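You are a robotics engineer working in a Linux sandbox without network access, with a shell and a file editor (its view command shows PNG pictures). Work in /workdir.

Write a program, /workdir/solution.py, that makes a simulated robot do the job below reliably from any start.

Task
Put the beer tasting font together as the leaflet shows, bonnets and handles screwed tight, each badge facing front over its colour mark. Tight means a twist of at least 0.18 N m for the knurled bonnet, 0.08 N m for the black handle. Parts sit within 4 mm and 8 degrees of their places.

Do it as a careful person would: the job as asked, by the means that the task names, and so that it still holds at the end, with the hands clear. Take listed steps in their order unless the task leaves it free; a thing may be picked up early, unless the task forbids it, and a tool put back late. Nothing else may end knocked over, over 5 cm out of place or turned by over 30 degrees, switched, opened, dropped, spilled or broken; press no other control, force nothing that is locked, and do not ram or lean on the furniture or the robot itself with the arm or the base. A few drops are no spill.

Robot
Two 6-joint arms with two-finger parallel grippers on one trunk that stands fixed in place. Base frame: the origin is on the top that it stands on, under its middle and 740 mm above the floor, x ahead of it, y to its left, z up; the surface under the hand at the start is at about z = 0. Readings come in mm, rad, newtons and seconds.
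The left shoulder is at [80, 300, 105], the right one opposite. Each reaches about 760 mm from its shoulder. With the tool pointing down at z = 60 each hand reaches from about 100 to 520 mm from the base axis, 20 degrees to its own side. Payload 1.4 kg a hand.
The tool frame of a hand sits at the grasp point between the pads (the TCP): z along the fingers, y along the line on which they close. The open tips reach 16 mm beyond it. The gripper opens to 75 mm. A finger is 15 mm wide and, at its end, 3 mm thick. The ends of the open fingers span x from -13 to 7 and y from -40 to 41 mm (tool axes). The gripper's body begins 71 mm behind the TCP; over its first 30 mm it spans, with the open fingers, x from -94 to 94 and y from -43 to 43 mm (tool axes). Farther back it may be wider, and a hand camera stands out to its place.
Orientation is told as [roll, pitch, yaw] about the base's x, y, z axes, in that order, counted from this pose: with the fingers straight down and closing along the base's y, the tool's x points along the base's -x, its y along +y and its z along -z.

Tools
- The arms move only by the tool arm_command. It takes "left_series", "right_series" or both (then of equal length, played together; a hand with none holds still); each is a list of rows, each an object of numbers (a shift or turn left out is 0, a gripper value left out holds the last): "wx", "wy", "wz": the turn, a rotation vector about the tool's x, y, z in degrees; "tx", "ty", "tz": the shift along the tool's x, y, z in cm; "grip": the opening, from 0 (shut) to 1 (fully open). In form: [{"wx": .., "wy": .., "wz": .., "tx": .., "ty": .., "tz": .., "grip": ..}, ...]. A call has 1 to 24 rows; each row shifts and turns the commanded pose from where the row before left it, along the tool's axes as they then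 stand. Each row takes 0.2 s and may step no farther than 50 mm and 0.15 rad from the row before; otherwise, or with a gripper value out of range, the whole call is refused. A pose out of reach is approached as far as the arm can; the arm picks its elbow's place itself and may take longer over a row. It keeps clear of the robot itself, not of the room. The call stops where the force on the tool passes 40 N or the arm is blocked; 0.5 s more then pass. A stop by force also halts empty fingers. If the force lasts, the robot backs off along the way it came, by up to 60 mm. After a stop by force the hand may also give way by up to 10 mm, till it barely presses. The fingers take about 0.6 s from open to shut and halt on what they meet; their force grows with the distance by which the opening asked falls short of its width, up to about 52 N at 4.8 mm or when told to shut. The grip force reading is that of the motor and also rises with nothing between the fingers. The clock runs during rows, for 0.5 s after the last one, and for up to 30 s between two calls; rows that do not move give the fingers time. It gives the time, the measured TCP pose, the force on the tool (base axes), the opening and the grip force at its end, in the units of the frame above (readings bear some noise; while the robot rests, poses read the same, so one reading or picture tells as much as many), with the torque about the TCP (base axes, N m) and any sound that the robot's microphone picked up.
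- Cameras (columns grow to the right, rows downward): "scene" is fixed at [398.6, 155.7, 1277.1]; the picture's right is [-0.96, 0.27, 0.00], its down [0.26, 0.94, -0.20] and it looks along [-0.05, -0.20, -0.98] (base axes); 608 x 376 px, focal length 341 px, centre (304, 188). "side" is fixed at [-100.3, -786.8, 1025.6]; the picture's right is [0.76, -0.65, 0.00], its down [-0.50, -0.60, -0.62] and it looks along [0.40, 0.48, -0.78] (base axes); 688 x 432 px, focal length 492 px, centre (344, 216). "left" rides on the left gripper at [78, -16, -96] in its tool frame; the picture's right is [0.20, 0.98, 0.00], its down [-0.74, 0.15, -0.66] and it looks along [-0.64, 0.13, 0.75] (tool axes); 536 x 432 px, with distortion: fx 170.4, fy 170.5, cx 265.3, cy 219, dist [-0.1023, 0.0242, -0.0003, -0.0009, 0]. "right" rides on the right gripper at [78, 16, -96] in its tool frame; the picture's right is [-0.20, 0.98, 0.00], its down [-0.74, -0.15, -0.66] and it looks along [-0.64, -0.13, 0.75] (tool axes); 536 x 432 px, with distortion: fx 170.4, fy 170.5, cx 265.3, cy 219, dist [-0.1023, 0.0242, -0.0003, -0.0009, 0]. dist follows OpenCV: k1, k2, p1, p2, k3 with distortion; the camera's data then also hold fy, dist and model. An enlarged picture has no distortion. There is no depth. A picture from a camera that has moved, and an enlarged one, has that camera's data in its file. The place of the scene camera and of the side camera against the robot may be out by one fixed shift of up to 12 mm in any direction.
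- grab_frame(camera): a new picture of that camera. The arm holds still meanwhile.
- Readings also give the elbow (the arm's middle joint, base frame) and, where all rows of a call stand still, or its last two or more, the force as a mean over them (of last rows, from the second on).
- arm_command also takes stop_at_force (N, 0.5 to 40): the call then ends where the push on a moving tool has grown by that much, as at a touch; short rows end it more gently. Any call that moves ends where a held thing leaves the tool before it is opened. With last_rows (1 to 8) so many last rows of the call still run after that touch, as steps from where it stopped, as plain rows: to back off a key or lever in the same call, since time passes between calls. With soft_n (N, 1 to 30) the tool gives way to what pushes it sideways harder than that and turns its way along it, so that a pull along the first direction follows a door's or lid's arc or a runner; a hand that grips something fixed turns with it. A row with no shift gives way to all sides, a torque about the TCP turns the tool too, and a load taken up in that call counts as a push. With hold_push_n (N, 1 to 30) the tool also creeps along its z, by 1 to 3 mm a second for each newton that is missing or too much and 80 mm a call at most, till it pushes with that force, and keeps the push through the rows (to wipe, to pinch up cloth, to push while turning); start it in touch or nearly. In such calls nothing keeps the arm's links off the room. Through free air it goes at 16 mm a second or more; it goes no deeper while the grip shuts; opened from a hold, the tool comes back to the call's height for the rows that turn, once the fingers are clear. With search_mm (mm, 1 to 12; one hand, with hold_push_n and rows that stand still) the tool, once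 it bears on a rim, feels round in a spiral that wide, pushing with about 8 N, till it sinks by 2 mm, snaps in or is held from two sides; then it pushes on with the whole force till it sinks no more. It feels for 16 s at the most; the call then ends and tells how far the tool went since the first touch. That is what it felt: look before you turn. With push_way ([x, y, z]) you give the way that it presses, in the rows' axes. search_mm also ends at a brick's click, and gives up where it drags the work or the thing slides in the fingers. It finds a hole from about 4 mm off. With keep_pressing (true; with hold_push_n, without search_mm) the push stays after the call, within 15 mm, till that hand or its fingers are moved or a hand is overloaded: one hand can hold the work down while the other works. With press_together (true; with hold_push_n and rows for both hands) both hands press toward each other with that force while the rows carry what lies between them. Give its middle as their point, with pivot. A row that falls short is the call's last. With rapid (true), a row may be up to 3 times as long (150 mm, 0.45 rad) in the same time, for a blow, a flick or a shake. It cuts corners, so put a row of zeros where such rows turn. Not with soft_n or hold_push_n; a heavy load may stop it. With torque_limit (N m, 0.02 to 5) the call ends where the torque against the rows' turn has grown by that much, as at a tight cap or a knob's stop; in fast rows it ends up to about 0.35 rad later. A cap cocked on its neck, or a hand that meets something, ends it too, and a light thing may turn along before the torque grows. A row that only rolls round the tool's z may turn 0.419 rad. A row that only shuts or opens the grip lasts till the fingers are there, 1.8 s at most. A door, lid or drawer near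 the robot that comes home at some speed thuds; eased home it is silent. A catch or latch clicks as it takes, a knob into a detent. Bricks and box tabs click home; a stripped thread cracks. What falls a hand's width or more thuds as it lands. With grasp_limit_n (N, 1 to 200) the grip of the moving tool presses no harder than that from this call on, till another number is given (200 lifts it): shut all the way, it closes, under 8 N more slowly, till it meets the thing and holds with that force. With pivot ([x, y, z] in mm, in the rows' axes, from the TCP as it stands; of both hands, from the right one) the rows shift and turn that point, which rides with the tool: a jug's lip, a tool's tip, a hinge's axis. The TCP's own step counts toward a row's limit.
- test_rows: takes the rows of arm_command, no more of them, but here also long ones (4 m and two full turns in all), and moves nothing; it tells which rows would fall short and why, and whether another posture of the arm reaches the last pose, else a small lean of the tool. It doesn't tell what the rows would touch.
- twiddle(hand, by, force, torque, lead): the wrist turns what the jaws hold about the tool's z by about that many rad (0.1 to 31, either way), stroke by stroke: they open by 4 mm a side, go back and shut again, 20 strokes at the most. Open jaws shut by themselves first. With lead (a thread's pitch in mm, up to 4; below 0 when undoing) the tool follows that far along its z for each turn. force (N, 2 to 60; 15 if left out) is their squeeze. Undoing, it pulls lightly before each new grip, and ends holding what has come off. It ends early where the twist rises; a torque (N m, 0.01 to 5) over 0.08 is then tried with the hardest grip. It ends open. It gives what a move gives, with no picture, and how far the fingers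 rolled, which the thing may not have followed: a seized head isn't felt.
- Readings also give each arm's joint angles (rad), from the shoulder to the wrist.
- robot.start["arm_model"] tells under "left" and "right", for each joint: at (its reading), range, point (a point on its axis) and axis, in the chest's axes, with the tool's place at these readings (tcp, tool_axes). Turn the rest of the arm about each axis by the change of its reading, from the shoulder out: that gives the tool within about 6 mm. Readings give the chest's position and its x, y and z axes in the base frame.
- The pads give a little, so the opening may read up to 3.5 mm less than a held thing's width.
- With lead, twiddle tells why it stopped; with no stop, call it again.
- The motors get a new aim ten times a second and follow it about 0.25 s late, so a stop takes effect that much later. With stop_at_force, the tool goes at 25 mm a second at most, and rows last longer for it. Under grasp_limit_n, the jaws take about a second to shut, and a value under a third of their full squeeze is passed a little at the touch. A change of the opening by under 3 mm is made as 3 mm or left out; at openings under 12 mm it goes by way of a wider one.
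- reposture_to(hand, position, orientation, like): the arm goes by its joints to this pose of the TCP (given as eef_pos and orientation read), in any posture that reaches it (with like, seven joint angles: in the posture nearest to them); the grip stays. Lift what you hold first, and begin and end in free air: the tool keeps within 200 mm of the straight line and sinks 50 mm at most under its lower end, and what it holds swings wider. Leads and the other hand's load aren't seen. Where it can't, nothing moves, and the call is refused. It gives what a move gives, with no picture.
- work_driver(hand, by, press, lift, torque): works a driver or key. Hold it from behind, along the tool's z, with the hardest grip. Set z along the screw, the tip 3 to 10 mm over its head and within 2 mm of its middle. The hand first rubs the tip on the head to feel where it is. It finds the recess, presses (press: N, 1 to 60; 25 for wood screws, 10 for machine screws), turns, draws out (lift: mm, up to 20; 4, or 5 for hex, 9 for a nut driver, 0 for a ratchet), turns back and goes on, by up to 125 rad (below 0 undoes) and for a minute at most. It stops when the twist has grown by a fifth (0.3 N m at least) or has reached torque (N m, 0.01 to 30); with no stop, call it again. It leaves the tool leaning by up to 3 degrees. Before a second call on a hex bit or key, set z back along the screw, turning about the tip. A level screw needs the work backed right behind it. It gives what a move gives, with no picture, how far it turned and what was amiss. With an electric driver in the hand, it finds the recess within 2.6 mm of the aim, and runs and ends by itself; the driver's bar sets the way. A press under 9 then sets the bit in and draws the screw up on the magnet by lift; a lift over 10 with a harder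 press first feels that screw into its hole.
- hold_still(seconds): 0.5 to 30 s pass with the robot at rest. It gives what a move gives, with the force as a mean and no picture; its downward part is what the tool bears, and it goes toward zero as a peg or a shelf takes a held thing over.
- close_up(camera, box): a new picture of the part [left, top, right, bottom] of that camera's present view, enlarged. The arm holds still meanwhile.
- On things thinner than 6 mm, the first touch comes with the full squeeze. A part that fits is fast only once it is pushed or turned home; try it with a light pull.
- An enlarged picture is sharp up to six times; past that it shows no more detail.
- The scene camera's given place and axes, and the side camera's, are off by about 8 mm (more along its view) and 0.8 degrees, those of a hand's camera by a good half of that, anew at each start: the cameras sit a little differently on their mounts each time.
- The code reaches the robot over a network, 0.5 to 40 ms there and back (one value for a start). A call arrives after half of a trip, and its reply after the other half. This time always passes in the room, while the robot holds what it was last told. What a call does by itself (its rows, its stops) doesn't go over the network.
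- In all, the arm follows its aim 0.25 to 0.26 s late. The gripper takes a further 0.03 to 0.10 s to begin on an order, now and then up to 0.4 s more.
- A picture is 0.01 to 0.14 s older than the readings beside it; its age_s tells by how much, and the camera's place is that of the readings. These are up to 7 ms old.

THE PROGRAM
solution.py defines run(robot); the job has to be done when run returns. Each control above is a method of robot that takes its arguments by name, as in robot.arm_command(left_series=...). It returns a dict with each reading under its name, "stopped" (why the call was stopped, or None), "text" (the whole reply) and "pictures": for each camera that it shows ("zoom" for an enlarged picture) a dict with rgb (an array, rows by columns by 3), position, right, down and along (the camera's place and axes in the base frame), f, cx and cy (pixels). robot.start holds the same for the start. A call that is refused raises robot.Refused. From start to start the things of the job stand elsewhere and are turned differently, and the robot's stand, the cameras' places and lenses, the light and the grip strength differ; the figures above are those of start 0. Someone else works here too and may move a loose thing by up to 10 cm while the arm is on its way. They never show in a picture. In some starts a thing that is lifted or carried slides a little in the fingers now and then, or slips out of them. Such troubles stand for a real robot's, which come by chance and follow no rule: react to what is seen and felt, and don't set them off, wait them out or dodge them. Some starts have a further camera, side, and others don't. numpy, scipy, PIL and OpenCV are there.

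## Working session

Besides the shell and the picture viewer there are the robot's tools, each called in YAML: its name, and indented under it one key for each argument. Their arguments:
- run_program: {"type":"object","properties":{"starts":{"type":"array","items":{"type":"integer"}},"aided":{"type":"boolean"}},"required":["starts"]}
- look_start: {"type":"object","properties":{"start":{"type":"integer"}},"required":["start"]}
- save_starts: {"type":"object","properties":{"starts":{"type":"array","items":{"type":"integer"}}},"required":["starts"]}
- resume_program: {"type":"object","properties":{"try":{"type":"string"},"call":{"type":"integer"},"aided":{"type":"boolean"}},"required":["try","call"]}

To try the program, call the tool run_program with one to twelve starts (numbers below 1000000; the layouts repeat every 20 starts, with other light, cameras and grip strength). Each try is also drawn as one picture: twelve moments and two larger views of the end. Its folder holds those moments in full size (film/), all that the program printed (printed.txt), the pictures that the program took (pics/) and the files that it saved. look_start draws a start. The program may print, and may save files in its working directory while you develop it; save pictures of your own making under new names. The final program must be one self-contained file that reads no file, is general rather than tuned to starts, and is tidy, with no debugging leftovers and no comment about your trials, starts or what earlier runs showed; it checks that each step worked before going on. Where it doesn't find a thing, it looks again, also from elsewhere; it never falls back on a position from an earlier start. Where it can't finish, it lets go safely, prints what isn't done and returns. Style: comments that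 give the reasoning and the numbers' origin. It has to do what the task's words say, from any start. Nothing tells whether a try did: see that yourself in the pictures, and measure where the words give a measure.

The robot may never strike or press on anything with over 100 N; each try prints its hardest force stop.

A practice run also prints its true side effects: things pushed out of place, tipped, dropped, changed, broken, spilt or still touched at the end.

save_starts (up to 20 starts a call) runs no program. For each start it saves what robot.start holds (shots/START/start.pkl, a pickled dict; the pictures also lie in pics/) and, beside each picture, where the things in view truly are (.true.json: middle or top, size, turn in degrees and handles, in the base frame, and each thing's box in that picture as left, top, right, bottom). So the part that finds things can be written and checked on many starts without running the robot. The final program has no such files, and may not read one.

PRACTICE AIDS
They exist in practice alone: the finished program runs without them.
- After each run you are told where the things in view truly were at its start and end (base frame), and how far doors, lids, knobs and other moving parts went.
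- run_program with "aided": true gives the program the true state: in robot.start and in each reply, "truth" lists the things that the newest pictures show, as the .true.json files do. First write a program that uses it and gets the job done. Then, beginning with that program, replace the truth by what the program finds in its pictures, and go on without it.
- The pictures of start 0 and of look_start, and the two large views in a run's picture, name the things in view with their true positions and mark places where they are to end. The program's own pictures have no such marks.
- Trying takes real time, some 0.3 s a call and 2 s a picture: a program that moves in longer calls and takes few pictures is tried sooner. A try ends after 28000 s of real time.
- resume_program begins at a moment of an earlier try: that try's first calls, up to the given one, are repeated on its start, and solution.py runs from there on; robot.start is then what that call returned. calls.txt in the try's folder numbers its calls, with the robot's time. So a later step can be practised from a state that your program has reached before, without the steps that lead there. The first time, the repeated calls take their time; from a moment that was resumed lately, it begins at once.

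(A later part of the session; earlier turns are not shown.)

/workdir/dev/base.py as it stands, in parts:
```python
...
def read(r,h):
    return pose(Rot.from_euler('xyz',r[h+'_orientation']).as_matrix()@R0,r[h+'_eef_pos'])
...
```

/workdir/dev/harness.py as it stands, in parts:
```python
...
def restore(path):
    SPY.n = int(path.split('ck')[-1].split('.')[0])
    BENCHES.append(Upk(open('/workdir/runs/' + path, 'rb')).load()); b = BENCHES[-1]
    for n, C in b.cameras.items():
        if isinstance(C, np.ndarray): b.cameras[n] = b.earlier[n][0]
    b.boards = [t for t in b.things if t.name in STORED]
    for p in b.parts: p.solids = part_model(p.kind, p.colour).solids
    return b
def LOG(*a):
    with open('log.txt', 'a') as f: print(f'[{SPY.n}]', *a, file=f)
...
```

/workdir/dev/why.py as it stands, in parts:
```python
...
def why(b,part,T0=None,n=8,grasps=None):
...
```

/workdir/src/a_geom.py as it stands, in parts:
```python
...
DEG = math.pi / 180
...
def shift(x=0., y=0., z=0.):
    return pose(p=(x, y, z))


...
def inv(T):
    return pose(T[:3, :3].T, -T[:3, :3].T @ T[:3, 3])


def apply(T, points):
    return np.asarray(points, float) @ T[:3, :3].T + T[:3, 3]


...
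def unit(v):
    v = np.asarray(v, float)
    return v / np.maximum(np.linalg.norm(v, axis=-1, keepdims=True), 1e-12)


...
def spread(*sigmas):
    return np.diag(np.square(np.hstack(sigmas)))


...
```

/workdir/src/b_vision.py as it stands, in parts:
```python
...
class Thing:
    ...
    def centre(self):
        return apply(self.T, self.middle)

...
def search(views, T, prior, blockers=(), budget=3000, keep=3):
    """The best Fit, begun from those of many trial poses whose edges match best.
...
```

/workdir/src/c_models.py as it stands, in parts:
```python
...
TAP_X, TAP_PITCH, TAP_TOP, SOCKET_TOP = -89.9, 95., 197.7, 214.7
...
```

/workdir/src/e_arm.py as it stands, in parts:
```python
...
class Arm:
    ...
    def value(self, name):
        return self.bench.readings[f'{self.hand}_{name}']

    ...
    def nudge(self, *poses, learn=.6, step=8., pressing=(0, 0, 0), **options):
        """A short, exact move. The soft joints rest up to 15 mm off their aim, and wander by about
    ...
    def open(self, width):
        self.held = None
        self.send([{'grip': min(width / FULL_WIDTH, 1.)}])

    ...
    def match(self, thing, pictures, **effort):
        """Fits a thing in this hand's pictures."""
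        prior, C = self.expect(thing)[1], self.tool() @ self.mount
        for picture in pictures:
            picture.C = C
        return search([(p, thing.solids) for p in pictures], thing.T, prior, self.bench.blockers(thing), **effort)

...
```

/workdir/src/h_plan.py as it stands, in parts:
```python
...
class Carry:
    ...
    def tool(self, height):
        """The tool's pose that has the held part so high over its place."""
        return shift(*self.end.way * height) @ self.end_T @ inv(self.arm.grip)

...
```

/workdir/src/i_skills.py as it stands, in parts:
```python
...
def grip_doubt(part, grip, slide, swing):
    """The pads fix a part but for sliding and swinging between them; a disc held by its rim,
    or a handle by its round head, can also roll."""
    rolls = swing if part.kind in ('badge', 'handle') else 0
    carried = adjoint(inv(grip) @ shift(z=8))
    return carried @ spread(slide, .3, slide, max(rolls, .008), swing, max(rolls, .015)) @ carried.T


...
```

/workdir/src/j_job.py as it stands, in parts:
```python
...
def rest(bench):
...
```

View /tmp/a.png

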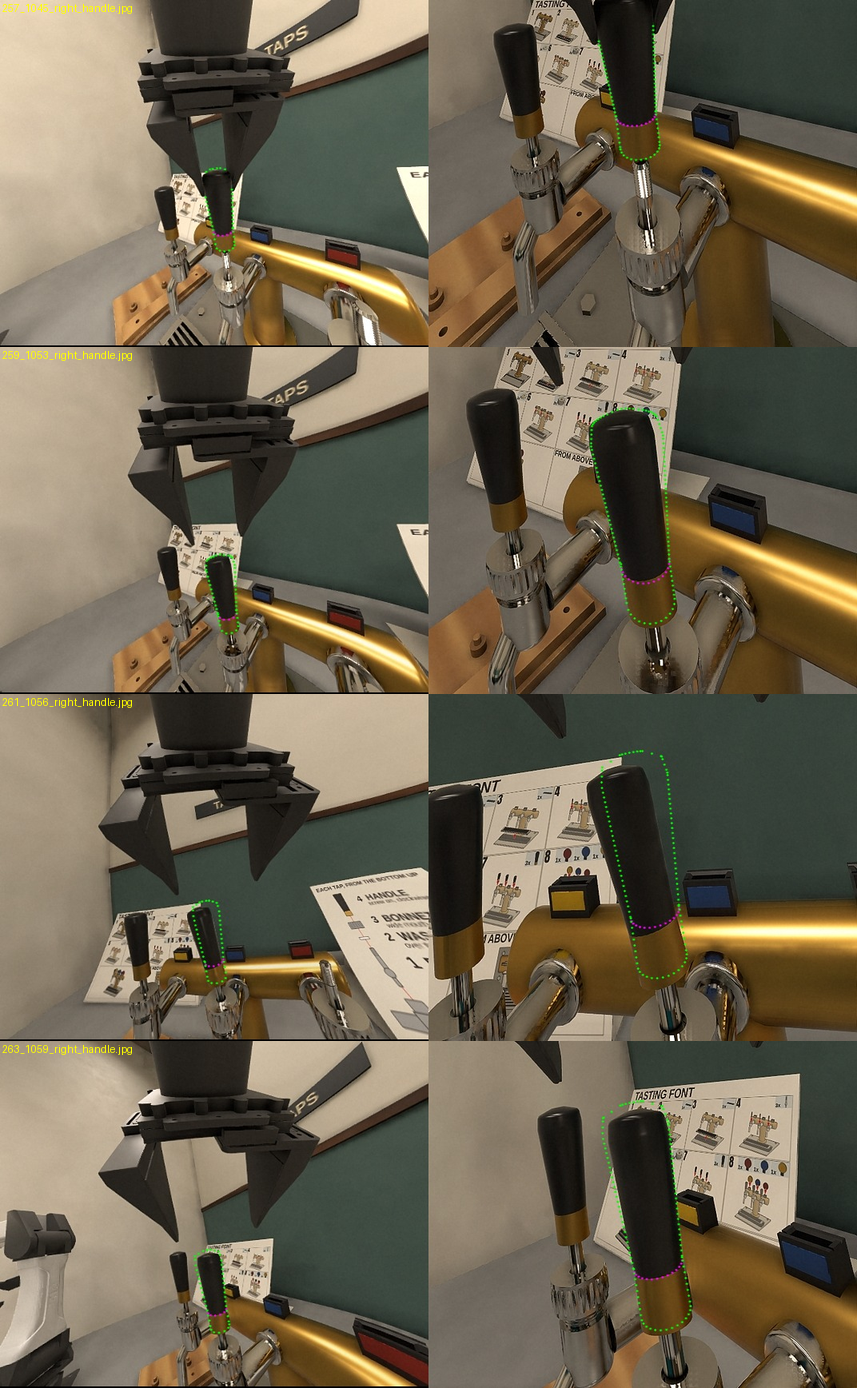

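```bash
cd /workdir && cat > dev/p14.py <<'E'
import re,sys,glob
kind=sys.argv[1]
for d in sorted(sum((glob.glob(f'/workdir/runs/{r}*') for r in sys.argv[2:]),[])):
    L=open(d+'/log.txt').read().splitlines()
    for i,l in enumerate(L):
        m=re.match(r'\[(\d+)\] carry %s (\w+) final \S+ \[(.*?)\]'%kind,l)
        if not m: continue
        out=[];fits=[];downs=[];res='';turn=[]
        for x in L[i+1:]:
            if '] carry' in x or 'checkpoint' in x: break
            if re.search(r'fit \d+ \w+ %s \d'%kind,x): fits.append(x.split()[5]); 
            if '] over' in x: n=len(fits)
            if '] down' in x: downs.append(re.findall(r'\[([^\]]*)\]',x)[2].split())
            if 'confirm' in x: res+=' conf'+str([round(float(v),1) for v in re.findall(r'\[([^\]]*)\]',x)[1].split()[2:5]])
            if 'TROUBLE' in x: res+=' TROUBLE'+x.split('TROUBLE')[1][11:30]
            if 'screwed' in x: res+=' '+x.split('screwed')[1]
        print(d[-11:],m[1],m[2][0],m[3].split()[4],' '.join(fits[n-3:n]),'|',len(downs),' '.join(z[2] for z in downs[-3:]),res)
E
python dev/p14.py handle 040 041
```

```text
040_start41 831 l 2.1 0.58 0.74 0.61 | 2 8.44 0.26  conf[-0.0, 0.2, 0.2]  2 1085
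040_start41 948 r 2.4 0.75 0.48 0.49 | 3 8.3 2.57 0.37  conf[0.5, 0.0, -0.0]  2 1084
040_start41 1103 r 1.9 0.84 0.76 0.80 | 3 8.02 2.4 -0.42  conf[-0.4, 0.1, 0.2]  2 1084
040_start44 1022 l 1.6 0.80 0.75 0.74 | 3 9.99 5.1 1.33  conf[0.2, -0.1, -0.3]  2 1086
040_start44 1178 r 2. 0.77 0.73 0.73 | 2 7.12 0.51  conf[0.1, -0.1, -0.0]  2 1084
040_start44 1330 r 1.3 0.47 0.74 0.73 | 3 8.66 4.63 0.99  conf[-2.1, 0.3, 0.9]  2 1083
040_start46 877 l 2.2 0.43 0.59 0.46 | 3 9.16 3.77 0.33  conf[0.3, 0.1, -0.1]  2 1083
040_start46 990 r 2.2 0.72 0.66 0.45 | 2 7.44 0.49  conf[0.2, -0.0, -0.1]  2 1090
040_start46 1142 r 2. 0.83 | 0   TROUBLEs missed the handle
040_start46 1163 r 2. 0.45 0.83 | 0   TROUBLEs missed the handle
040_start46 1187 r 1.9 0.82 0.66 0.71 | 4 6.26 2.54 0.63  conf[0.3, -0.0, 0.2]  2 1088
040_start52 829 r 2.4 0.62 0.52 0.69 | 2 8.87 1.25  conf[0.4, 0.1, -0.3]  2 1086
040_start52 928 r 2.4 0.54 0.44 0.48 | 3 7.71 1.81 -0.42  conf[0.2, -0.2, 0.1]  2 1084
040_start52 1026 r 0. 0.71 0.77 0.72 | 5 4.11 2.41 0.9  conf[0.8, -0.1, 0.3]  2 1085
040_start53 825 l 2.4 0.43 0.51 0.54 | 2 7.08 0.35  conf[0.2, 0.2, 0.1]  2 1085
040_start53 933 r 2.4 0.76 0.47 0.50 | 2 7.02 0.71  conf[0.3, 0.1, 0.2]  2 1084
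040_start53 1078 r 1.6 0.67 0.72 0.71 | 3 8.59 4.27 0.59  conf[0.5, 0.0, -0.2]  2 1085
040_start54 886 r 2.4 0.61 0.66 0.66 | 3 9.18 3.66 0.44  conf[0.3, -0.3, 0.3]  2 1082
040_start54 987 r 0. 0.72 0.77 0.76 | 3 8.76 2.86 0.62  conf[1.8, 0.0, 0.2]  2 1082
040_start54 1116 r 1.7 0.88 0.82 0.85 | 3 8.97 3.65 0.36  conf[0.7, 0.3, 0.4]  2 1086
040_start55 830 l 2.4 0.46 0.42 0.45 | 3 8.65 3.1 0.14  conf[-0.2, 0.1, 0.2]  2 1083
040_start55 942 r 2.2 0.79 0.71 0.60 | 3 11.07 5.67 0.64  conf[0.2, 0.1, -0.3]  2 1084
040_start57 816 r 2.4 0.85 0.75 0.74 | 3 10.21 4.18 0.36  conf[0.7, 0.3, -0.3]  2 1086
040_start57 925 r 1.3 0.52 0.76 0.79 | 3 10.58 5.21 1.28  conf[-0.1, 0.1, 0.3]  2 1082
040_start57 1034 r 0. 0.64 0.77 0.71 | 4 6.11 1.74 0.44  conf[0.7, -0.2, 0.3]  2 1084
041_start62 778 r 2.4 0.54 0.60 0.58 | 3 8.52 2.99 0.01  conf[0.5, -0.1, 0.0]  2 1084
041_start62 884 r 2.4 0.55 0.41 0.43 | 3 9.25 3. 0.09  conf[-0.3, -0.1, 0.5]  2 1082
041_start62 980 r 2.4 0.51 0.52 0.55 | 3 8.09 2.7 0.86  conf[0.2, 0.2, 0.1]  2 1082
041_start63 1209 l 2.1 0.58 0.78 0.83 | 2 7.22 0.41  conf[0.1, 0.1, 0.4]  2 1087
041_start63 1318 r 2.4 0.69 0.45 0.50 | 3 8.82 1.8 0.12  conf[0.5, -0.0, 0.6]  2 1084
041_start63 1426 r 2.4 0.47 0.38 0.42 | 3 9.56 3.98 0.27  conf[0.2, -0.2, 0.4]  2 1085
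041_start65 811 r 2.4 0.55 0.70 0.69 | 3 8.73 2.98 0.15  conf[1.0, 0.2, -0.2]  2 1081
041_start65 920 r 2.4 0.36 0.46 0.50 | 3 9.18 4.07 0.02  conf[0.7, -0.2, -0.0]  2 1083
041_start65 1027 r 2.1 0.54 0.60 0.57 | 3 9.4 4.55 0.03  conf[-0.7, -0.1, 0.3]  2 1084
041_start67 907 r 2.4 0.71 0.69 0.67 | 4 5.52 1.7 1.43  conf[1.2, 0.3, -0.3]  2 1084
041_start67 1017 r 2.4 0.37 0.38 0.48 | 3 9.14 3.62 -2.53  TROUBLE is not where it wa TROUBLE is nowhere to be s TROUBLE is nowhere to be s
041_start68 1033 r 2.2 0.67 0.73 0.64 | 3 8.95 2.99 1.37  conf[0.8, 0.2, -0.3]  2 1084
041_start68 1136 r 2.2 0.81 0.52 0.51 | 3 8.48 2.75 0.76  conf[0.6, 0.2, -0.2]  2 1086
041_start68 1269 r 1.9 0.93 0.84 0.84 | 2 7.33 1.  conf[0.4, -0.0, 0.2]  2 1085
041_start69 864 r 2.4 0.51 0.64 0.64 | 2 7.77 0.72  conf[0.5, 0.2, -0.4]  2 1085
041_start69 964 r 2.4 0.42 0.52 0.47 | 3 9.48 5.34 0.12  conf[0.8, 0.2, -0.2]  2 1078
041_start69 1064 r 2.4 0.82 0.54 0.52 | 3 9.58 4.56 0.68  conf[0.5, -0.3, 0.2]  2 1083
041_start70 868 l 2.2 0.45 0.58 0.54 | 3 10.11 4.76 0.31  conf[-0.1, 0.2, 0.1]  2 1086
041_start70 978 r 2.4 0.40 0.41 0.43 | 2 8.17 1.29  conf[0.5, 0.2, -0.0]  2 1085
041_start70 1082 r 2.4 0.46 0.42 0.51 | 3 9.04 3.79 -0.2  conf[0.1, -0.3, 0.3]  2 1081
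041_start71 862 l 2.4 0.37 0.45 0.52 | 3 9.01 3.51 -0.64  conf[-0.1, 0.2, -0.1]  2 1085
041_start71 977 r 2.4 0.71 0.50 0.50 | 2 7.45 1.21  conf[1.1, -0.3, -0.0]  0 1826 TROUBLE does not get tight
041_start71 1119 r 2.4 0.18 0.22 0.20 | 0   TROUBLE is not where it wa TROUBLE is nowhere to be s TROUBLE is nowhere to be s
041_start75 821 l 2.4 0.47 0.41 0.44 | 2 6.81 -0.38  conf[0.2, 0.3, 0.3]  2 1085
041_start75 926 r 2.2 0.42 0.40 0.39 | 5 7.88 3.62 -2.44  TROUBLE is not where it wa TROUBLE is nowhere to be s TROUBLE is nowhere to be s
041_start76 904 l 2.4 0.49 0.48 0.57 | 2 6.87 0.01  conf[-0.1, 0.2, 0.2]  2 1083
041_start76 1014 l 2.2 0.47 0.55 0.48 | 3 9.47 3.4 0.58  conf[0.5, -0.3, -0.3]  2 1084
041_start76 1123 r 2.4 0.45 0.38 0.45 | 3 8.23 2.52 -0.79  conf[-0.3, -0.3, 0.2]  2 1085
041_start78 846 r 2.4 0.48 0.65 0.65 | 4 8.71 5.75 1.04  conf[0.8, 0.4, -0.1]  2 1084
041_start78 952 r 2.2 0.65 0.44 0.43 | 5 9.59 7.02 1.23  conf[0.3, 0.3, 0.0]  2 1090
041_start78 1066 r 2.2  | 0   TROUBLE is not where it wa
041_start78 1158 r 1.3 0.88 0.74 0.79 | 3 8.72 3.49 0.34  conf[0.5, 0.3, 0.3]  2 1094
041_start79 847 r 2.4 0.50 0.73 0.72 | 2 7.59 1.01  conf[0.7, 0.1, -0.3]  2 1076
041_start79 951 r 2.4 0.41 0.52 0.53 | 3 9.97 2.95 0.1  conf[0.2, -0.3, -0.1]  2 1083
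041_start79 1118 l 1.7 0.86 | 0   TROUBLE slipped out of the
041_start79 1151 l 1.7 0.77 0.73 0.75 | 3 10.45 2.41 0.25  conf[0.5, 0.1, 0.1]  2 1081
```

```bash
cd /workdir && ./lg 041_start75 926 966 -a | cut -c1-150; ./lg 041_start71 977 1030 -a | cut -c1-150; ./lg 041_start67 1030 1050 -a | cut -c1-150
```

```text
[926] screwed 2 1085
[926] checkpoint 926
[926] carry handle right final 0.78 [-1.3 0. 65.4 0. 2.2 0. ] 0
[934] fit 220 right handle board 0.90 78 x [3.34 -1.76 0.98] [-0.04 -0.42 -0.11] sd [0.46 0.43 0.56]
[934] fit 221 right handle 0.80 75 x [0.47 -0.35 0.29] [0.12 -0.06 -0.01] sd [0.75 0.36 0.71]
[937] fit 222 right handle board 0.92 147 x [0.41 -0.3 -0.19] [0.01 0.11 -0.07] sd [0.3 0.26 0.35]
[937] fit 223 right handle 0.76 134 x [-0.19 -0.06 -0.15] [-0.09 -0.15 0. ] sd [0.4 0.17 0.28]
[941] fit 224 right handle board 0.87 179 x [0.11 0.14 -0.35] [-0.01 0.11 -0.09] sd [0.28 0.2 0.26]
[941] fit 225 right handle 0.72 151 x [-0.27 0.09 -0.05] [-0.02 -0.06 0.02] sd [0.36 0.14 0.15]
[945] fit 226 right handle 0.84 95 x [0.03 0.7 0.46] [0.63 0.11 -0.08] sd [0.53 0.17 0.18]
[948] fit 227 right font 0.64 228 x [0.53 -0.42 -0.27] [0.03 0.03 -0.13] sd [0.52 0.35 0.27]
[948] fit 228 right handle 0.44 64 x [-0.44 0.22 0.2 ] [0.2 0.24 -0. ] sd [1.98 0.37 0.61]
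[948] fit 229 right handle 0.42 64 x [-1.29 0.29 0.48] [0.23 0.7 -0.6 ] sd [3.14 0.44 0.83]
[954] over [0.21 0.34 17.98]
[956] fit 230 right font 0.62 228 x [0.23 -0.63 -0.11] [-0. 0.01 -0.09] sd [0.48 0.32 0.24]
[956] fit 231 right handle 0.40 58 x [-0.21 -0.07 0.06] [-0.09 0.11 -0.08] sd [1.99 0.44 0.61]
[956] fit 232 right handle 0.39 57 x [-0.63 -0.01 0.2 ] [-0.08 0.31 -0.68] sd [3.35 0.57 0.83]
[961] over [-0.37 0.49 14.5 ]
[962] down [0. 0. 0.] [0.25 1.07 10.22] [-1.6, -1.5, -4.4]
[963] down [0. 0. 0.] [0.4 -0.07 9.51] [1.5, 1.3, 2.1]
[963] rub 9.5
[964] down [1.5 1.3 0. ] [1.11 0.1 7.88] [-1.3, -2.2, -3.2]
[965] down [1.5 1.3 0. ] [0.42 -0.24 3.62] [-0.9, -0.9, -2.7]
[966] down [1.5 1.3 0. ] [-0.17 0.16 -2.44] [1.6, 1.4, 1.7]

[977] screwed 2 1085
[977] checkpoint 977
[977] carry handle right final 1.0 [0.6 0. 66.3 0. 2.4 0. ] 0
[985] fit 223 right handle board 0.70 89 x [1.25 -0.3 0.99] [-0.03 -0.2 0. ] sd [0.34 0.19 0.42]
[985] fit 224 right handle 0.66 87 x [-0.11 -1.06 0.1 ] [-0.18 -0.08 -0. ] sd [0.55 0.25 0.68]
[988] fit 225 right handle board 0.71 100 x [0.09 -0.75 0.16] [-0.08 -0.02 -0.06] sd [0.39 0.15 0.32]
[988] fit 226 right handle 0.69 121 x [-0.44 -0.18 0.39] [-0.01 0.38 0. ] sd [0.39 0.17 0.35]
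[992] fit 227 right handle board 0.87 156 x [0.1 0.37 0.47] [0.03 -0.03 0.04] sd [0.34 0.09 0.18]
[992] fit 228 right handle 0.70 154 x [-0.35 0.49 0.01] [-0.07 0.13 0.02] sd [0.36 0.14 0.19]
[997] fit 229 right handle 0.71 85 x [-0.66 -0.58 0.36] [-0.59 0.38 -0.1 ] sd [0.61 0.17 0.21]
[1000] fit 230 right font 0.57 242 x [-0.94 1.35 -0.39] [0.06 0.1 0.09] sd [0.35 0.31 0.29]
[1000] fit 231 right handle 0.50 77 x [0.6 0.2 -0.08] [0.32 -0.58 0.41] sd [1.54 0.29 0.72]
[1003] over [0.02 -0.01 18.61]
[1005] fit 232 right font 0.55 242 x [0.38 0.28 0.41] [0.01 -0.06 0.02] sd [0.34 0.27 0.24]
[1005] fit 233 right handle 0.50 66 x [-0.66 -0.31 0.16] [-0.25 0.37 0.14] sd [1.53 0.41 0.77]
[1007] over [-0.04 -0.29 13.48]
[1008] down [0. 0. 0.] [0.02 0.41 7.45] [1.1, 1.8, 1.7]
[1009] down [0. 0. 0.] [0.73 1.2 1.21] [1.1, 0.8, 1.3]
[1013] fit 234 right font 0.57 192 x [0.1 -0.7 -0.12] [-0.01 0.01 -0.05] sd [0.35 0.33 0.24]
[1013] fit 235 right handle 0.64 112 x [0.06 0.94 1.13] [-0.31 -0.03 -0. ] sd [0.34 0.34 0.38]
[1013] confirm handle [0.04 0.81 1.13 -0.31 -0.03 0. ]
[1013] stroke right [88. 0.] 59.99999999999999
[1016] fit 236 right font 0.73 156 x [0.98 -1.49 -0.37] [-0.11 -0.03 -0.13] sd [0.51 0.64 0.38]
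[1016] fit 237 right handle 0.30 55 x [0.04 -0.59 0.04] [0.17 -0.05 0.01] sd [0.53 0.23 0.39]
[1019] fit 238 right font 0.66 141 x [-0.22 0.04 -0.03] [-0. 0.01 0.01] sd [0.48 0.55 0.33]
[1019] fit 239 right handle 0.29 62 x [0.06 -0.45 -0.16] [0.07 -0.02 0.01] sd [0.42 0.21 0.28]
[1025] second look 0.42
[1025] fit 240 right font 0.62 148 x [-2.13 0.67 0.26] [-0.04 0.13 0.17] sd [1.47 0.99 0.42]
[1025] fit 241 right handle 0.54 118 x [0.39 -0.57 0.43] [0.07 0.11 0.08] sd [0.6 0.17 0.23]

[1031] fit 250 right handle board 0.86 181 x [-0.06 0.02 0.09] [-0.04 0.02 -0.03] sd [0.26 0.19 0.27]
[1031] fit 251 right handle 0.73 151 x [-0.04 -0.03 -0.18] [0.01 -0.06 0.01] sd [0.32 0.15 0.17]
[1036] fit 252 right handle 0.62 74 x [0.21 1.29 -0.4 ] [1.2 -0.44 -0.12] sd [1.51 0.27 1. ]
[1039] fit 253 right font 0.66 276 x [1.07 0.08 0.77] [0.04 -0.13 -0.07] sd [0.38 0.34 0.28]
[1039] fit 254 right handle 0.37 59 x [-0.31 -0. -0.16] [-0.07 0.06 -0.22] sd [1.96 0.46 0.85]
[1039] fit 255 right handle 0.38 61 x [-0.25 -0.07 0.03] [-0.3 -0.69 -1.87] sd [3.13 0.52 1.23]
[1043] over [-0.18 0.05 17.34]
[1045] second look 0.49
[1045] fit 256 right font 0.66 280 x [-0.8 0.81 -0.35] [-0.15 -0.01 0.08] sd [0.47 0.4 0.28]
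[1045] fit 257 right handle 0.48 66 x [0.25 -0.03 -0.12] [-0.08 -0.26 -0.16] sd [1.43 0.38 0.81]
[1046] over [0.31 0.2 14.11]
[1047] down [0. 0. 0.] [0.29 0.16 9.14] [1.0, -1.0, 1.7]
[1048] down [0. 0. 0.] [0.68 -0.27 3.62] [-2.0, -0.8, -4.8]
[1049] down [0. 0. 0.] [-0.18 0.31 -2.53] [1.2, 0.8, 1.1]
```

```bash
cd /workdir && cat > dev/cropf.py <<'E'
# usage: cropf.py scale cols RUN:n RUN:n ... -> zoom halves side by side
import sys,glob,cv2,numpy as np
s=float(sys.argv[1]);c=int(sys.argv[2]);ims=[]
for a in sys.argv[3:]:
    r,ns=a.split(':')
    for n in ns.split(','):
        f=glob.glob(f'/workdir/runs/{r}/fits/{int(n):03d}_*.jpg')[0];im=cv2.imread(f);im=im[:432,-536:].copy()
        cv2.putText(im,r[-2:]+' '+f.split('/')[-1][:-4],(4,14),0,.5,(0,255,255),1);ims.append(im)
ims+=[ims[0]*0]*(-len(ims)%c)
a=np.vstack([np.hstack(ims[i:i+c]) for i in range(0,len(ims),c)]);cv2.imwrite('/tmp/a.png',cv2.resize(a,None,fx=s,fy=s,interpolation=cv2.INTER_AREA))
E
printf '#!/bin/sh\npython /workdir/dev/cropf.py "$@"\n' > vz; chmod +x vz; ./vz 1 3 041_start75:226,232,234 041_start71:233,235,237
```

```text
(no output)
```

View /tmp/a.png

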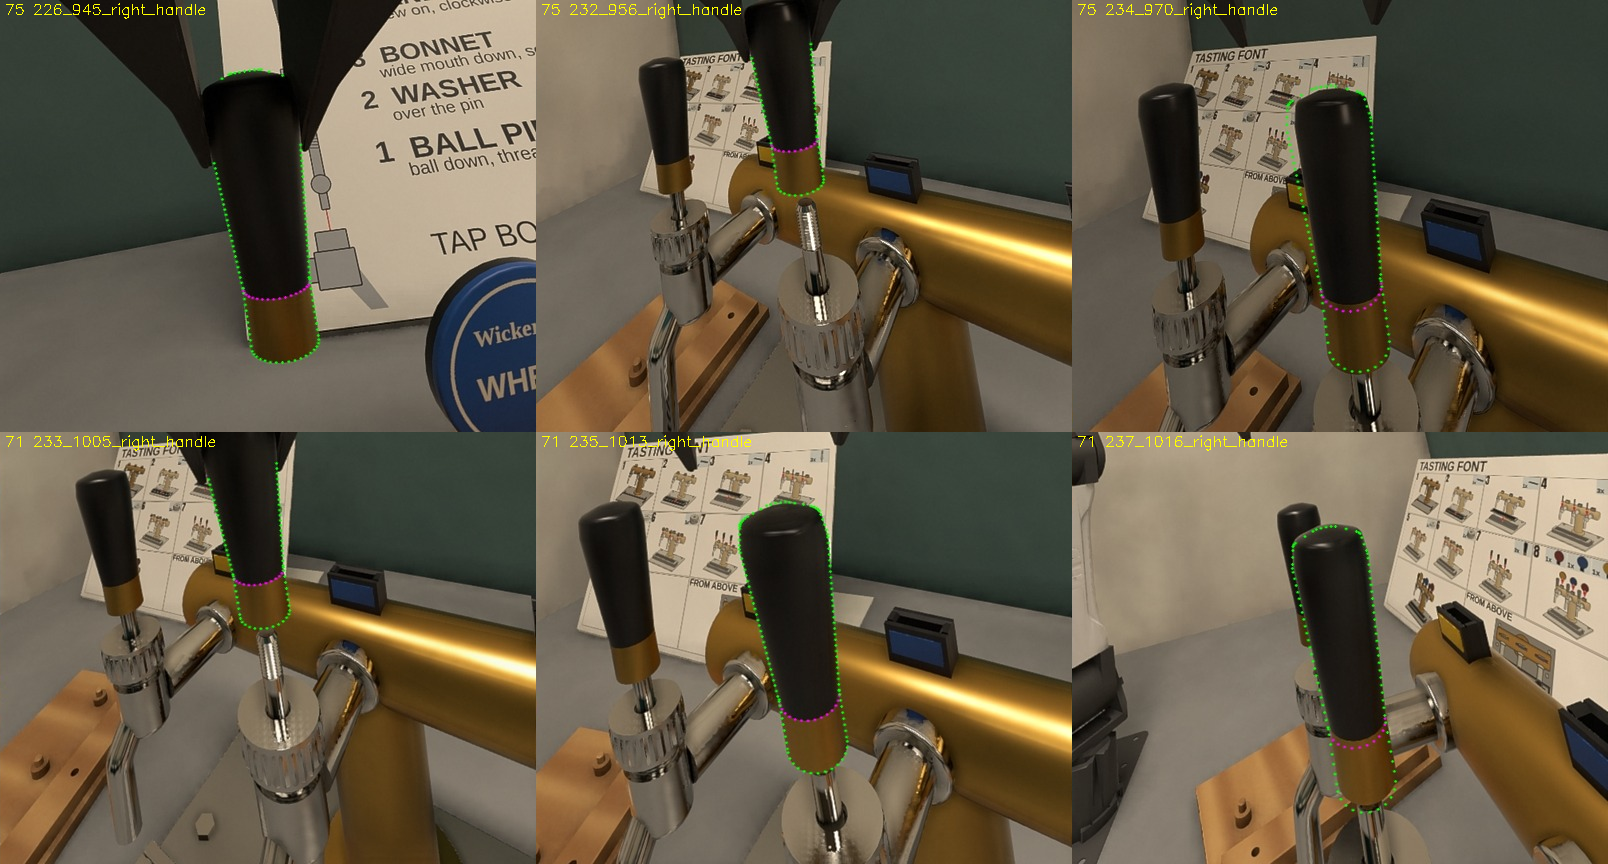

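```bash
cd /workdir && cat dev/e15.py; cat > dev/e19.py <<'E'

def tr(arm, tag):
    r = SPY.grab_frame(camera=arm.hand)
    h = arm.held or arm.bench.last
    for t in r['truth']:
        if ('handle' in t['name'] or 'pin' in t['name']) and abs(t['centre'][1]) < 30 and t['centre'][2] > 150:
            LOG(tag, t['name'], t['centre'], 'tilt', t.get('tilt'), {k: v for k, v in t.items() if k not in ('name', 'centre', 'tilt', 'box', 'size')})
    LOG('   belief', apply(inv(arm.bench.font.T), h.centre()) - (TAP_X, 0, 0) + (355, 0, 0), 'axis', h.T[:3, 2] / DEG)

def lower(carry):
    arm, part, way = carry.arm, carry.end.part, carry.end.way
    arm.bench.last = part
    sideways = unit(np.cross(way, part.centre() - apply(arm.tool(), arm.mount[:3, 3])))
    ahead = np.cross(sideways, way); LOG('ahead', ahead)
    tr(arm, 'over')
    for a in (3, 1.5, 0, -1.5, -3):
        aside = a * ahead
        for h in (8, 3, -2, -7):
            arm.nudge(shift(*aside) @ carry.tool(h), learn=.5, step=4, pressing=way)
            LOG('down', a, h, part.T[:3, 3] - carry.end_T[:3, 3], arm.value('force'))
        tr(arm, f'a={a}')
        arm.nudge(shift(*aside) @ carry.tool(6), learn=0, step=4)
        LOG('up', part.T[:3, 3] - carry.end_T[:3, 3], arm.value('force'))
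        tr(arm, 'lifted')
    raise SystemError

def experiment(robot):
    b = restore('041_start75/ck926.pkl')
    rest(b)
E
./mk dev/e19.py
```

```text
def experiment(robot):
    b = restore('032_start3/ck139.pkl'); del STEPS[3:]
    rest(b)
```

resume_program:
  try: "041_start75"
  call: 926
  aided: true

```text
start 75: the program ran to its end; ended at 1504 s after 70 calls; force stops 0; side effects: wj handle2 is still touched; picture: runs/042_start75/film.png
truly, at the start (base frame, mm): ball pin middle [305.0, 194.0, 43.0], turned -88.0 degrees; nylon washer middle [303.0, 239.0, 21.0], turned -88.0 degrees; yellow beer badge middle [380.0, -278.0, 48.0], turned -90.0 degrees; ball pin middle [380.0, 196.0, 43.0], turned -88.0 degrees; nylon washer middle [378.0, 241.0, 21.0], turned -88.0 degrees; blue beer badge middle [455.0, -278.0, 48.0], turned -90.0 degrees; ball pin middle [455.0, 199.0, 43.0], turned -88.0 degrees; nylon washer middle [453.0, 244.0, 21.0], turned -88.0 degrees; red beer badge middle [305.0, -278.0, 48.0], turned -90.0 degrees; narrow drip tray middle [405.0, 455.0, 11.0], turned -148.0 degrees; drip grid middle [375.0, -438.0, 7.0], turned 149.0 degrees; knurled bonnet middle [302.0, 283.0, 18.0], turned -88.0 degrees; black handle middle [305.0, -205.0, 48.0], turned -90.0 degrees; knurled bonnet middle [377.0, 285.0, 18.0], turned -88.0 degrees; black handle middle [362.0, -183.0, 22.0], turned 47.0 degrees; knurled bonnet middle [452.0, 288.0, 18.0], turned -88.0 degrees
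truly, at the end (base frame, mm): ball pin middle [355.0, 0.0, 205.0], turned -105.0 degrees; nylon washer middle [355.0, 95.0, 200.0], turned -105.0 degrees; yellow beer badge middle [379.0, -278.0, 48.0], turned -90.0 degrees; ball pin middle [355.0, 95.0, 205.0], turned -105.0 degrees; nylon washer middle [355.0, 0.0, 200.0], turned -119.0 degrees; blue beer badge middle [454.0, -278.0, 48.0], turned -90.0 degrees; ball pin middle [355.0, -95.0, 205.0], turned -135.0 degrees; nylon washer middle [355.0, -96.0, 200.0], turned -90.0 degrees; red beer badge middle [304.0, -278.0, 48.0], turned -90.0 degrees; narrow drip tray middle [336.0, 1.0, 19.0], turned 90.0 degrees; drip grid middle [337.0, 2.0, 31.0], turned -90.0 degrees; knurled bonnet middle [355.0, 0.0, 199.0], turned -150.0 degrees; black handle middle [355.0, 95.0, 262.0], turned -58.0 degrees; knurled bonnet middle [355.0, 95.0, 199.0], turned -135.0 degrees; black handle middle [361.0, -183.0, 21.0], turned 52.0 degrees; knurled bonnet middle [355.0, -95.0, 199.0], turned -133.0 degrees
SystemError
```

```bash
cd /workdir; ./lg 042_start75 926 1100 -a | cut -c1-170
```

```text
[926] carry handle right final 0.78 [-1.3 0. 65.4 0. 2.2 0. ] 0
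[934] fit 1 right handle board 0.91 82 x [3.12 -1.91 0.98] [-0.05 -0.42 -0.14] sd [0.47 0.44 0.57]
[934] fit 2 right handle 0.77 80 x [0.43 -0.44 0.25] [0.05 -0.04 -0.01] sd [0.8 0.37 0.66]
[937] fit 3 right handle board 0.92 149 x [0.65 -0.26 0.05] [0.04 0.05 -0.08] sd [0.29 0.26 0.34]
[937] fit 4 right handle 0.77 134 x [-0.12 0.09 -0.1 ] [-0.06 -0.19 0. ] sd [0.37 0.17 0.28]
[940] fit 5 right handle board 0.86 177 x [-0.14 0.39 -0.52] [-0.02 0.13 -0.1 ] sd [0.27 0.21 0.25]
[940] fit 6 right handle 0.72 147 x [-0.23 0.02 -0.13] [-0.01 -0.02 0.02] sd [0.37 0.15 0.15]
[946] fit 7 right handle 0.82 91 x [0.38 0.33 0.26] [0.29 -0.04 -0.08] sd [0.54 0.18 0.18]
[949] fit 8 right font 0.62 220 x [0.49 -0.69 -0.3 ] [0.01 0.03 -0.16] sd [0.53 0.37 0.29]
[949] fit 9 right handle 0.48 64 x [-0.17 0.25 0.16] [0.27 0.03 0.06] sd [1.95 0.4 0.59]
[955] over [0.03 0.29 19.59]
[957] fit 10 right font 0.62 226 x [-0.37 0.93 0.01] [0.04 0.01 0.04] sd [0.49 0.32 0.24]
[957] fit 11 right handle 0.42 60 x [-0.35 -0. 0.13] [-0.02 0.21 -0.06] sd [2. 0.46 0.62]
[957] fit 12 right handle 0.40 60 x [-1.28 0.09 0.39] [0.01 0.83 -0.67] sd [3.26 0.59 0.81]
[960] over [0.25 0.43 14.15]
[960] ahead [0.77 0.64 -0. ]
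[961] over ball pin [355.0, 0.0, 205.0] tilt 0 {'yaw': -105.0, 'foot_top_z': [172.0, 238.0]}
[961]  belief [355.23 0.47 279.15] axis [-0.05 0.07 57.3 ]
[962] down 3 8 [3.09 2.43 11.3 ] [1.2, 2.8, 4.2]
[963] down 3 3 [3.51 3.39 11.06] [1.2, 0.2, 1.3]
[964] down 3 -2 [3.88 3.68 10.94] [-2.1, -1.4, 0.0]
[965] down 3 -7 [4.23 4.28 10.85] [-1.2, -0.7, 2.1]
[966] a=3 ball pin [356.0, 1.0, 205.0] tilt 3 {'yaw': -105.0, 'foot_top_z': [172.0, 238.0]}
[966]  belief [358.43 3.41 275.83] axis [-1.27 -1.28 57.27]
[967] up [1.5 1.47 10.81] [-2.8, -0.6, -4.3]
[968] lifted ball pin [354.0, -1.0, 205.0] tilt 1 {'yaw': -105.0, 'foot_top_z': [172.0, 238.0]}
[968]  belief [357.03 1.86 275.81] axis [0.78 0.63 57.29]
[969] down 1.5 8 [-1.04 -0.39 10.98] [1.2, 2.4, 1.9]
[970] down 1.5 3 [0.13 -0.83 3.26] [4.5, 5.4, 6.0]
[971] down 1.5 -2 [-1.33 -1.93 1.02] [1.6, 1.1, 3.8]
[972] down 1.5 -7 [-0.62 -0.76 0.82] [0.7, 1.1, 5.8]
[973] a=1.5 ball pin [355.0, 0.0, 205.0] tilt 0 {'yaw': -105.0, 'foot_top_z': [172.0, 238.0]}
[973]  belief [354.4 -0.72 265.82] axis [0.05 0.06 57.3 ]
[974] up [-1.73 -1.71 1.19] [-2.8, -2.5, -4.9]
[975] lifted ball pin [355.0, 0.0, 205.0] tilt 0 {'yaw': -105.0, 'foot_top_z': [172.0, 238.0]}
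[975]  belief [353.92 -1.07 266.18] axis [1.01 0.96 57.28]
[976] down 0 8 [-1.8 -2.1 1.38] [-1.9, -3.1, -5.9]
[977] down 0 3 [-1.38 -1.85 1.57] [1.8, 1.4, 2.0]
[978] down 0 -2 [-0.39 0.02 1.2 ] [-1.3, -1.3, 0.6]
[979] down 0 -7 [0.46 0.79 0.99] [0.6, 0.5, 2.4]
[980] a=0 ball pin [355.0, 0.0, 205.0] tilt 0 {'yaw': -105.0, 'foot_top_z': [172.0, 238.0]}
[980]  belief [354.87 0.18 265.98] axis [-0.89 -0.94 57.28]
[981] up [1.99 2.46 7.53] [-2.6, -3.8, -4.6]
[982] lifted ball pin [355.0, 0.0, 205.0] tilt 2 {'yaw': -105.0, 'foot_top_z': [172.0, 238.0]}
[982]  belief [356.92 2.35 272.53] axis [-0.15 -0.14 57.3 ]
[983] down -1.5 8 [2.33 2.05 10.78] [-1.0, -1.3, -3.2]
[984] down -1.5 3 [0.68 0.41 4. ] [2.0, 2.1, 2.3]
[985] down -1.5 -2 [-1.05 -0.78 1.04] [2.1, 1.3, 2.4]
[986] down -1.5 -7 [-0.12 -0.49 0.83] [1.3, 0.5, 4.0]
[987] a=-1.5 ball pin [355.0, 0.0, 205.0] tilt 0 {'yaw': -105.0, 'foot_top_z': [172.0, 238.0]}
[987]  belief [354.56 -0.85 265.82] axis [-0.48 -0.54 57.29]
[988] up [-1.95 -1.85 1.1 ] [-4.7, -4.5, -10.1]
[989] lifted ball pin [355.0, 0.0, 205.0] tilt 0 {'yaw': -105.0, 'foot_top_z': [172.0, 238.0]}
[989]  belief [353.64 -1.25 266.09] axis [0.92 0.89 57.28]
[990] down -3 8 [-2.15 -1.84 1.3 ] [-1.4, -2.0, -5.5]
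[991] down -3 3 [-1.22 -1.45 5.98] [2.1, 1.0, 2.2]
[992] down -3 -2 [-0.56 -0.83 1.39] [4.6, 4.0, 6.5]
[993] down -3 -7 [-0.33 0.26 1.3 ] [1.9, 1.9, 2.8]
[994] a=-3 ball pin [355.0, 0.0, 205.0] tilt 0 {'yaw': -105.0, 'foot_top_z': [172.0, 238.0]}
[994]  belief [354. -0.33 266.29] axis [-1.01 -0.91 57.28]
[995] up [-2.18 -1.59 1.51] [-4.5, -3.9, -9.8]
[996] lifted ball pin [355.0, 0.0, 205.0] tilt 0 {'yaw': -105.0, 'foot_top_z': [172.0, 238.0]}
[996]  belief [353.29 -1.03 266.5 ] axis [0.73 0.83 57.29]
[996]  steps[0][1](bench)
[996]  bring(bench, goal, done)
[996]  deliver(carry)
[996]  return place(carry)
[996]  if not lower(carry) and insist and not long:
[996] SystemError
[996] checkpoint 996
```

```bash
cd /workdir && cat > dev/p15.py <<'E'
exec(open('/workdir/dev/why.py').read())
import re
# in-hand fits: gain of wider priors over "has not slid"
for run in sys.argv[1:]:
    d='/workdir/runs/'+run;L=open(d+'/log.txt').read().splitlines();state=None;seen=set()
    for i,l in enumerate(L):
        if '] carry' in l: state=[]
        m=re.match(r'\[(\d+)\] fit (\d+) \w+ (?:\w+ )?(pin|washer|bonnet|handle|badge) \d',l)
        if not m or state is None or m[1] in seen: continue
        nxt=[x for x in L[i+1:i+3] if ' fit ' not in x or m[3] not in x]
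        if not nxt or '] over' not in nxt[0]: continue
        seen.add(m[1])
        f=ld(f'{d}/fits/{int(m[2]):03d}.pkl');p=f['thing'];hand=[t for t in f['blockers'] if t.name=='hand']
        tool=min(hand,key=lambda t:math.dist(t.T[:3,3],p.T[:3,3])).T;grip=inv(tool)@p.T
        views=[(q,p.solids) for q in f['pictures']];out=[]
        for sl,sw in ((.3,.006),(1.5,.04),(4,.15)):
            fit=search(views,p.T,grip_doubt(p,grip,sl,sw)+spread([.2]*3,[.001]*3),f['blockers'])
            out.append((fit.merit,fit.hits,np.linalg.norm(fit.x[:3]),fit.score))
        print(run[-2:],m[2],m[3],f'{out[0][3]:.2f} hits {out[0][1]:.0f} gains {out[1][0]-out[0][0]:.0f} {out[2][0]-out[0][0]:.0f} moved {out[0][2]:.1f} {out[1][2]:.1f} {out[2][2]:.1f}',flush=True)
E
(timeout 500 python dev/p15.py 041_start{75,67,79,68} > /tmp/o1 2>&1 & timeout 500 python dev/p15.py 041_start{71,69,76,63} > /tmp/o2 2>&1; wait); cat /tmp/o1 /tmp/o2 | wc -l; cat /tmp/o1 /tmp/o2 | awk '$12>1.0||$13>1.5||$8>4||$9>4' | sort -k3,3 -s | head -90
```

```text
266
79 305 badge 0.67 hits 154 gains 3 5 moved 0.1 0.3 1.5
79 349 badge 0.82 hits 162 gains -0 5 moved 0.1 0.2 1.4
79 351 badge 0.85 hits 66 gains 1 3 moved 0.0 0.4 1.9
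79 353 badge 0.79 hits 167 gains 1 12 moved 0.1 0.2 1.0
79 357 badge 0.72 hits 167 gains 5 16 moved 0.1 0.5 1.0
79 359 badge 0.70 hits 203 gains 1 13 moved 0.1 0.3 0.6
79 375 badge 0.77 hits 172 gains 1 14 moved 0.0 0.1 1.3
79 380 badge 0.77 hits 171 gains 5 14 moved 0.0 0.4 1.2
79 385 badge 0.49 hits 127 gains 61 73 moved 0.5 1.7 1.8
79 387 badge 0.67 hits 219 gains 6 -1 moved 0.1 0.2 0.2
68 341 badge 0.65 hits 271 gains 4 6 moved 0.1 0.3 0.6
68 343 badge 0.66 hits 274 gains 5 7 moved 0.1 0.3 0.4
68 354 badge 0.68 hits 208 gains 2 5 moved 0.2 0.6 1.5
68 356 badge 0.71 hits 287 gains 0 3 moved 0.1 0.2 2.1
69 296 badge 0.65 hits 88 gains 3 9 moved 0.0 0.5 2.9
69 298 badge 0.66 hits 96 gains 0 11 moved 0.0 0.2 2.7
69 322 badge 0.63 hits 106 gains 7 16 moved 0.0 0.7 2.7
69 324 badge 0.71 hits 74 gains 1 7 moved 0.1 0.1 2.8
76 287 badge 0.59 hits 200 gains 2 6 moved 0.2 0.3 1.8
76 289 badge 0.63 hits 262 gains -1 11 moved 0.1 0.3 1.4
76 300 badge 0.65 hits 212 gains 2 5 moved 0.2 0.2 2.9
76 302 badge 0.69 hits 281 gains 0 6 moved 0.1 0.2 0.9
76 326 badge 0.64 hits 221 gains 1 7 moved 0.1 0.3 2.4
76 328 badge 0.67 hits 277 gains -0 4 moved 0.1 0.2 1.6
63 322 badge 0.10 hits 31 gains 149 167 moved 0.0 4.9 5.7
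63 324 badge 0.53 hits 220 gains 35 32 moved 0.2 0.8 2.6
63 328 badge 0.63 hits 262 gains 1 -10 moved 0.1 0.1 2.2
63 339 badge 0.59 hits 137 gains 2 12 moved 0.0 0.4 3.2
63 341 badge 0.64 hits 174 gains 4 10 moved 0.0 0.3 2.5
63 352 badge 0.62 hits 152 gains 3 6 moved 0.1 0.7 3.7
63 354 badge 0.62 hits 150 gains 0 12 moved 0.1 0.2 3.8
67 216 bonnet 0.38 hits 43 gains 53 54 moved 0.1 2.1 2.2
68 250 bonnet 0.79 hits 91 gains 5 5 moved 0.1 0.3 0.5
71 191 bonnet 0.48 hits 52 gains 27 27 moved 0.2 0.5 0.5
75 208 handle 0.44 hits 49 gains 5 19 moved 0.1 0.8 3.3
75 210 handle 0.42 hits 49 gains 1 6 moved 0.2 0.8 3.1
79 213 handle 0.72 hits 85 gains 1 6 moved 0.1 0.3 1.6
79 232 handle 0.44 hits 50 gains 0 17 moved 0.2 0.4 1.7
79 253 handle 0.11 hits 16 gains 1 39 moved 0.0 0.3 12.2
79 256 handle 0.15 hits 21 gains 1 38 moved 0.1 0.4 11.4
79 286 handle 0.69 hits 74 gains 4 8 moved 0.2 0.9 2.7
79 288 handle 0.75 hits 79 gains 2 3 moved 0.0 1.1 2.1
68 289 handle 0.66 hits 77 gains 3 5 moved 0.3 0.9 1.5
71 211 handle 0.33 hits 37 gains 10 19 moved 0.1 0.9 3.7
71 231 handle 0.61 hits 71 gains 6 10 moved 0.1 0.7 2.0
69 238 handle 0.63 hits 74 gains 3 8 moved 0.1 0.6 0.9
69 257 handle 0.57 hits 65 gains -0 4 moved 0.2 0.6 2.4
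69 260 handle 0.54 hits 63 gains 4 5 moved 0.1 0.9 3.5
69 277 handle 0.51 hits 57 gains 3 7 moved 0.0 0.0 0.4
76 227 handle 0.50 hits 57 gains 4 14 moved 0.1 0.6 2.5
76 229 handle 0.52 hits 61 gains 6 15 moved 0.1 0.5 0.7
76 266 handle 0.38 hits 44 gains 3 16 moved 0.1 0.4 1.7
76 269 handle 0.41 hits 48 gains 0 4 moved 0.0 0.3 2.1
63 283 handle 0.40 hits 49 gains 13 16 moved 0.2 1.6 1.7
63 285 handle 0.52 hits 64 gains 1 5 moved 0.4 0.6 1.8
63 302 handle 0.49 hits 56 gains 1 7 moved 0.2 0.2 3.3
63 304 handle 0.37 hits 43 gains 1 8 moved 0.0 0.1 3.2
67 102 pin 0.77 hits 51 gains 0 2 moved 0.1 0.7 1.7
68 100 pin 0.62 hits 36 gains 1 5 moved 0.0 0.1 1.4
69 87 pin 0.69 hits 44 gains 1 0 moved 0.3 0.5 2.4
76 81 pin 0.64 hits 44 gains 0 3 moved 0.1 0.4 1.7
68 174 washer 0.34 hits 18 gains 6 9 moved 0.0 1.1 3.5
68 177 washer 0.51 hits 18 gains 0 8 moved 0.0 0.0 0.1
68 182 washer 0.43 hits 16 gains -0 9 moved 0.0 0.2 0.3
```

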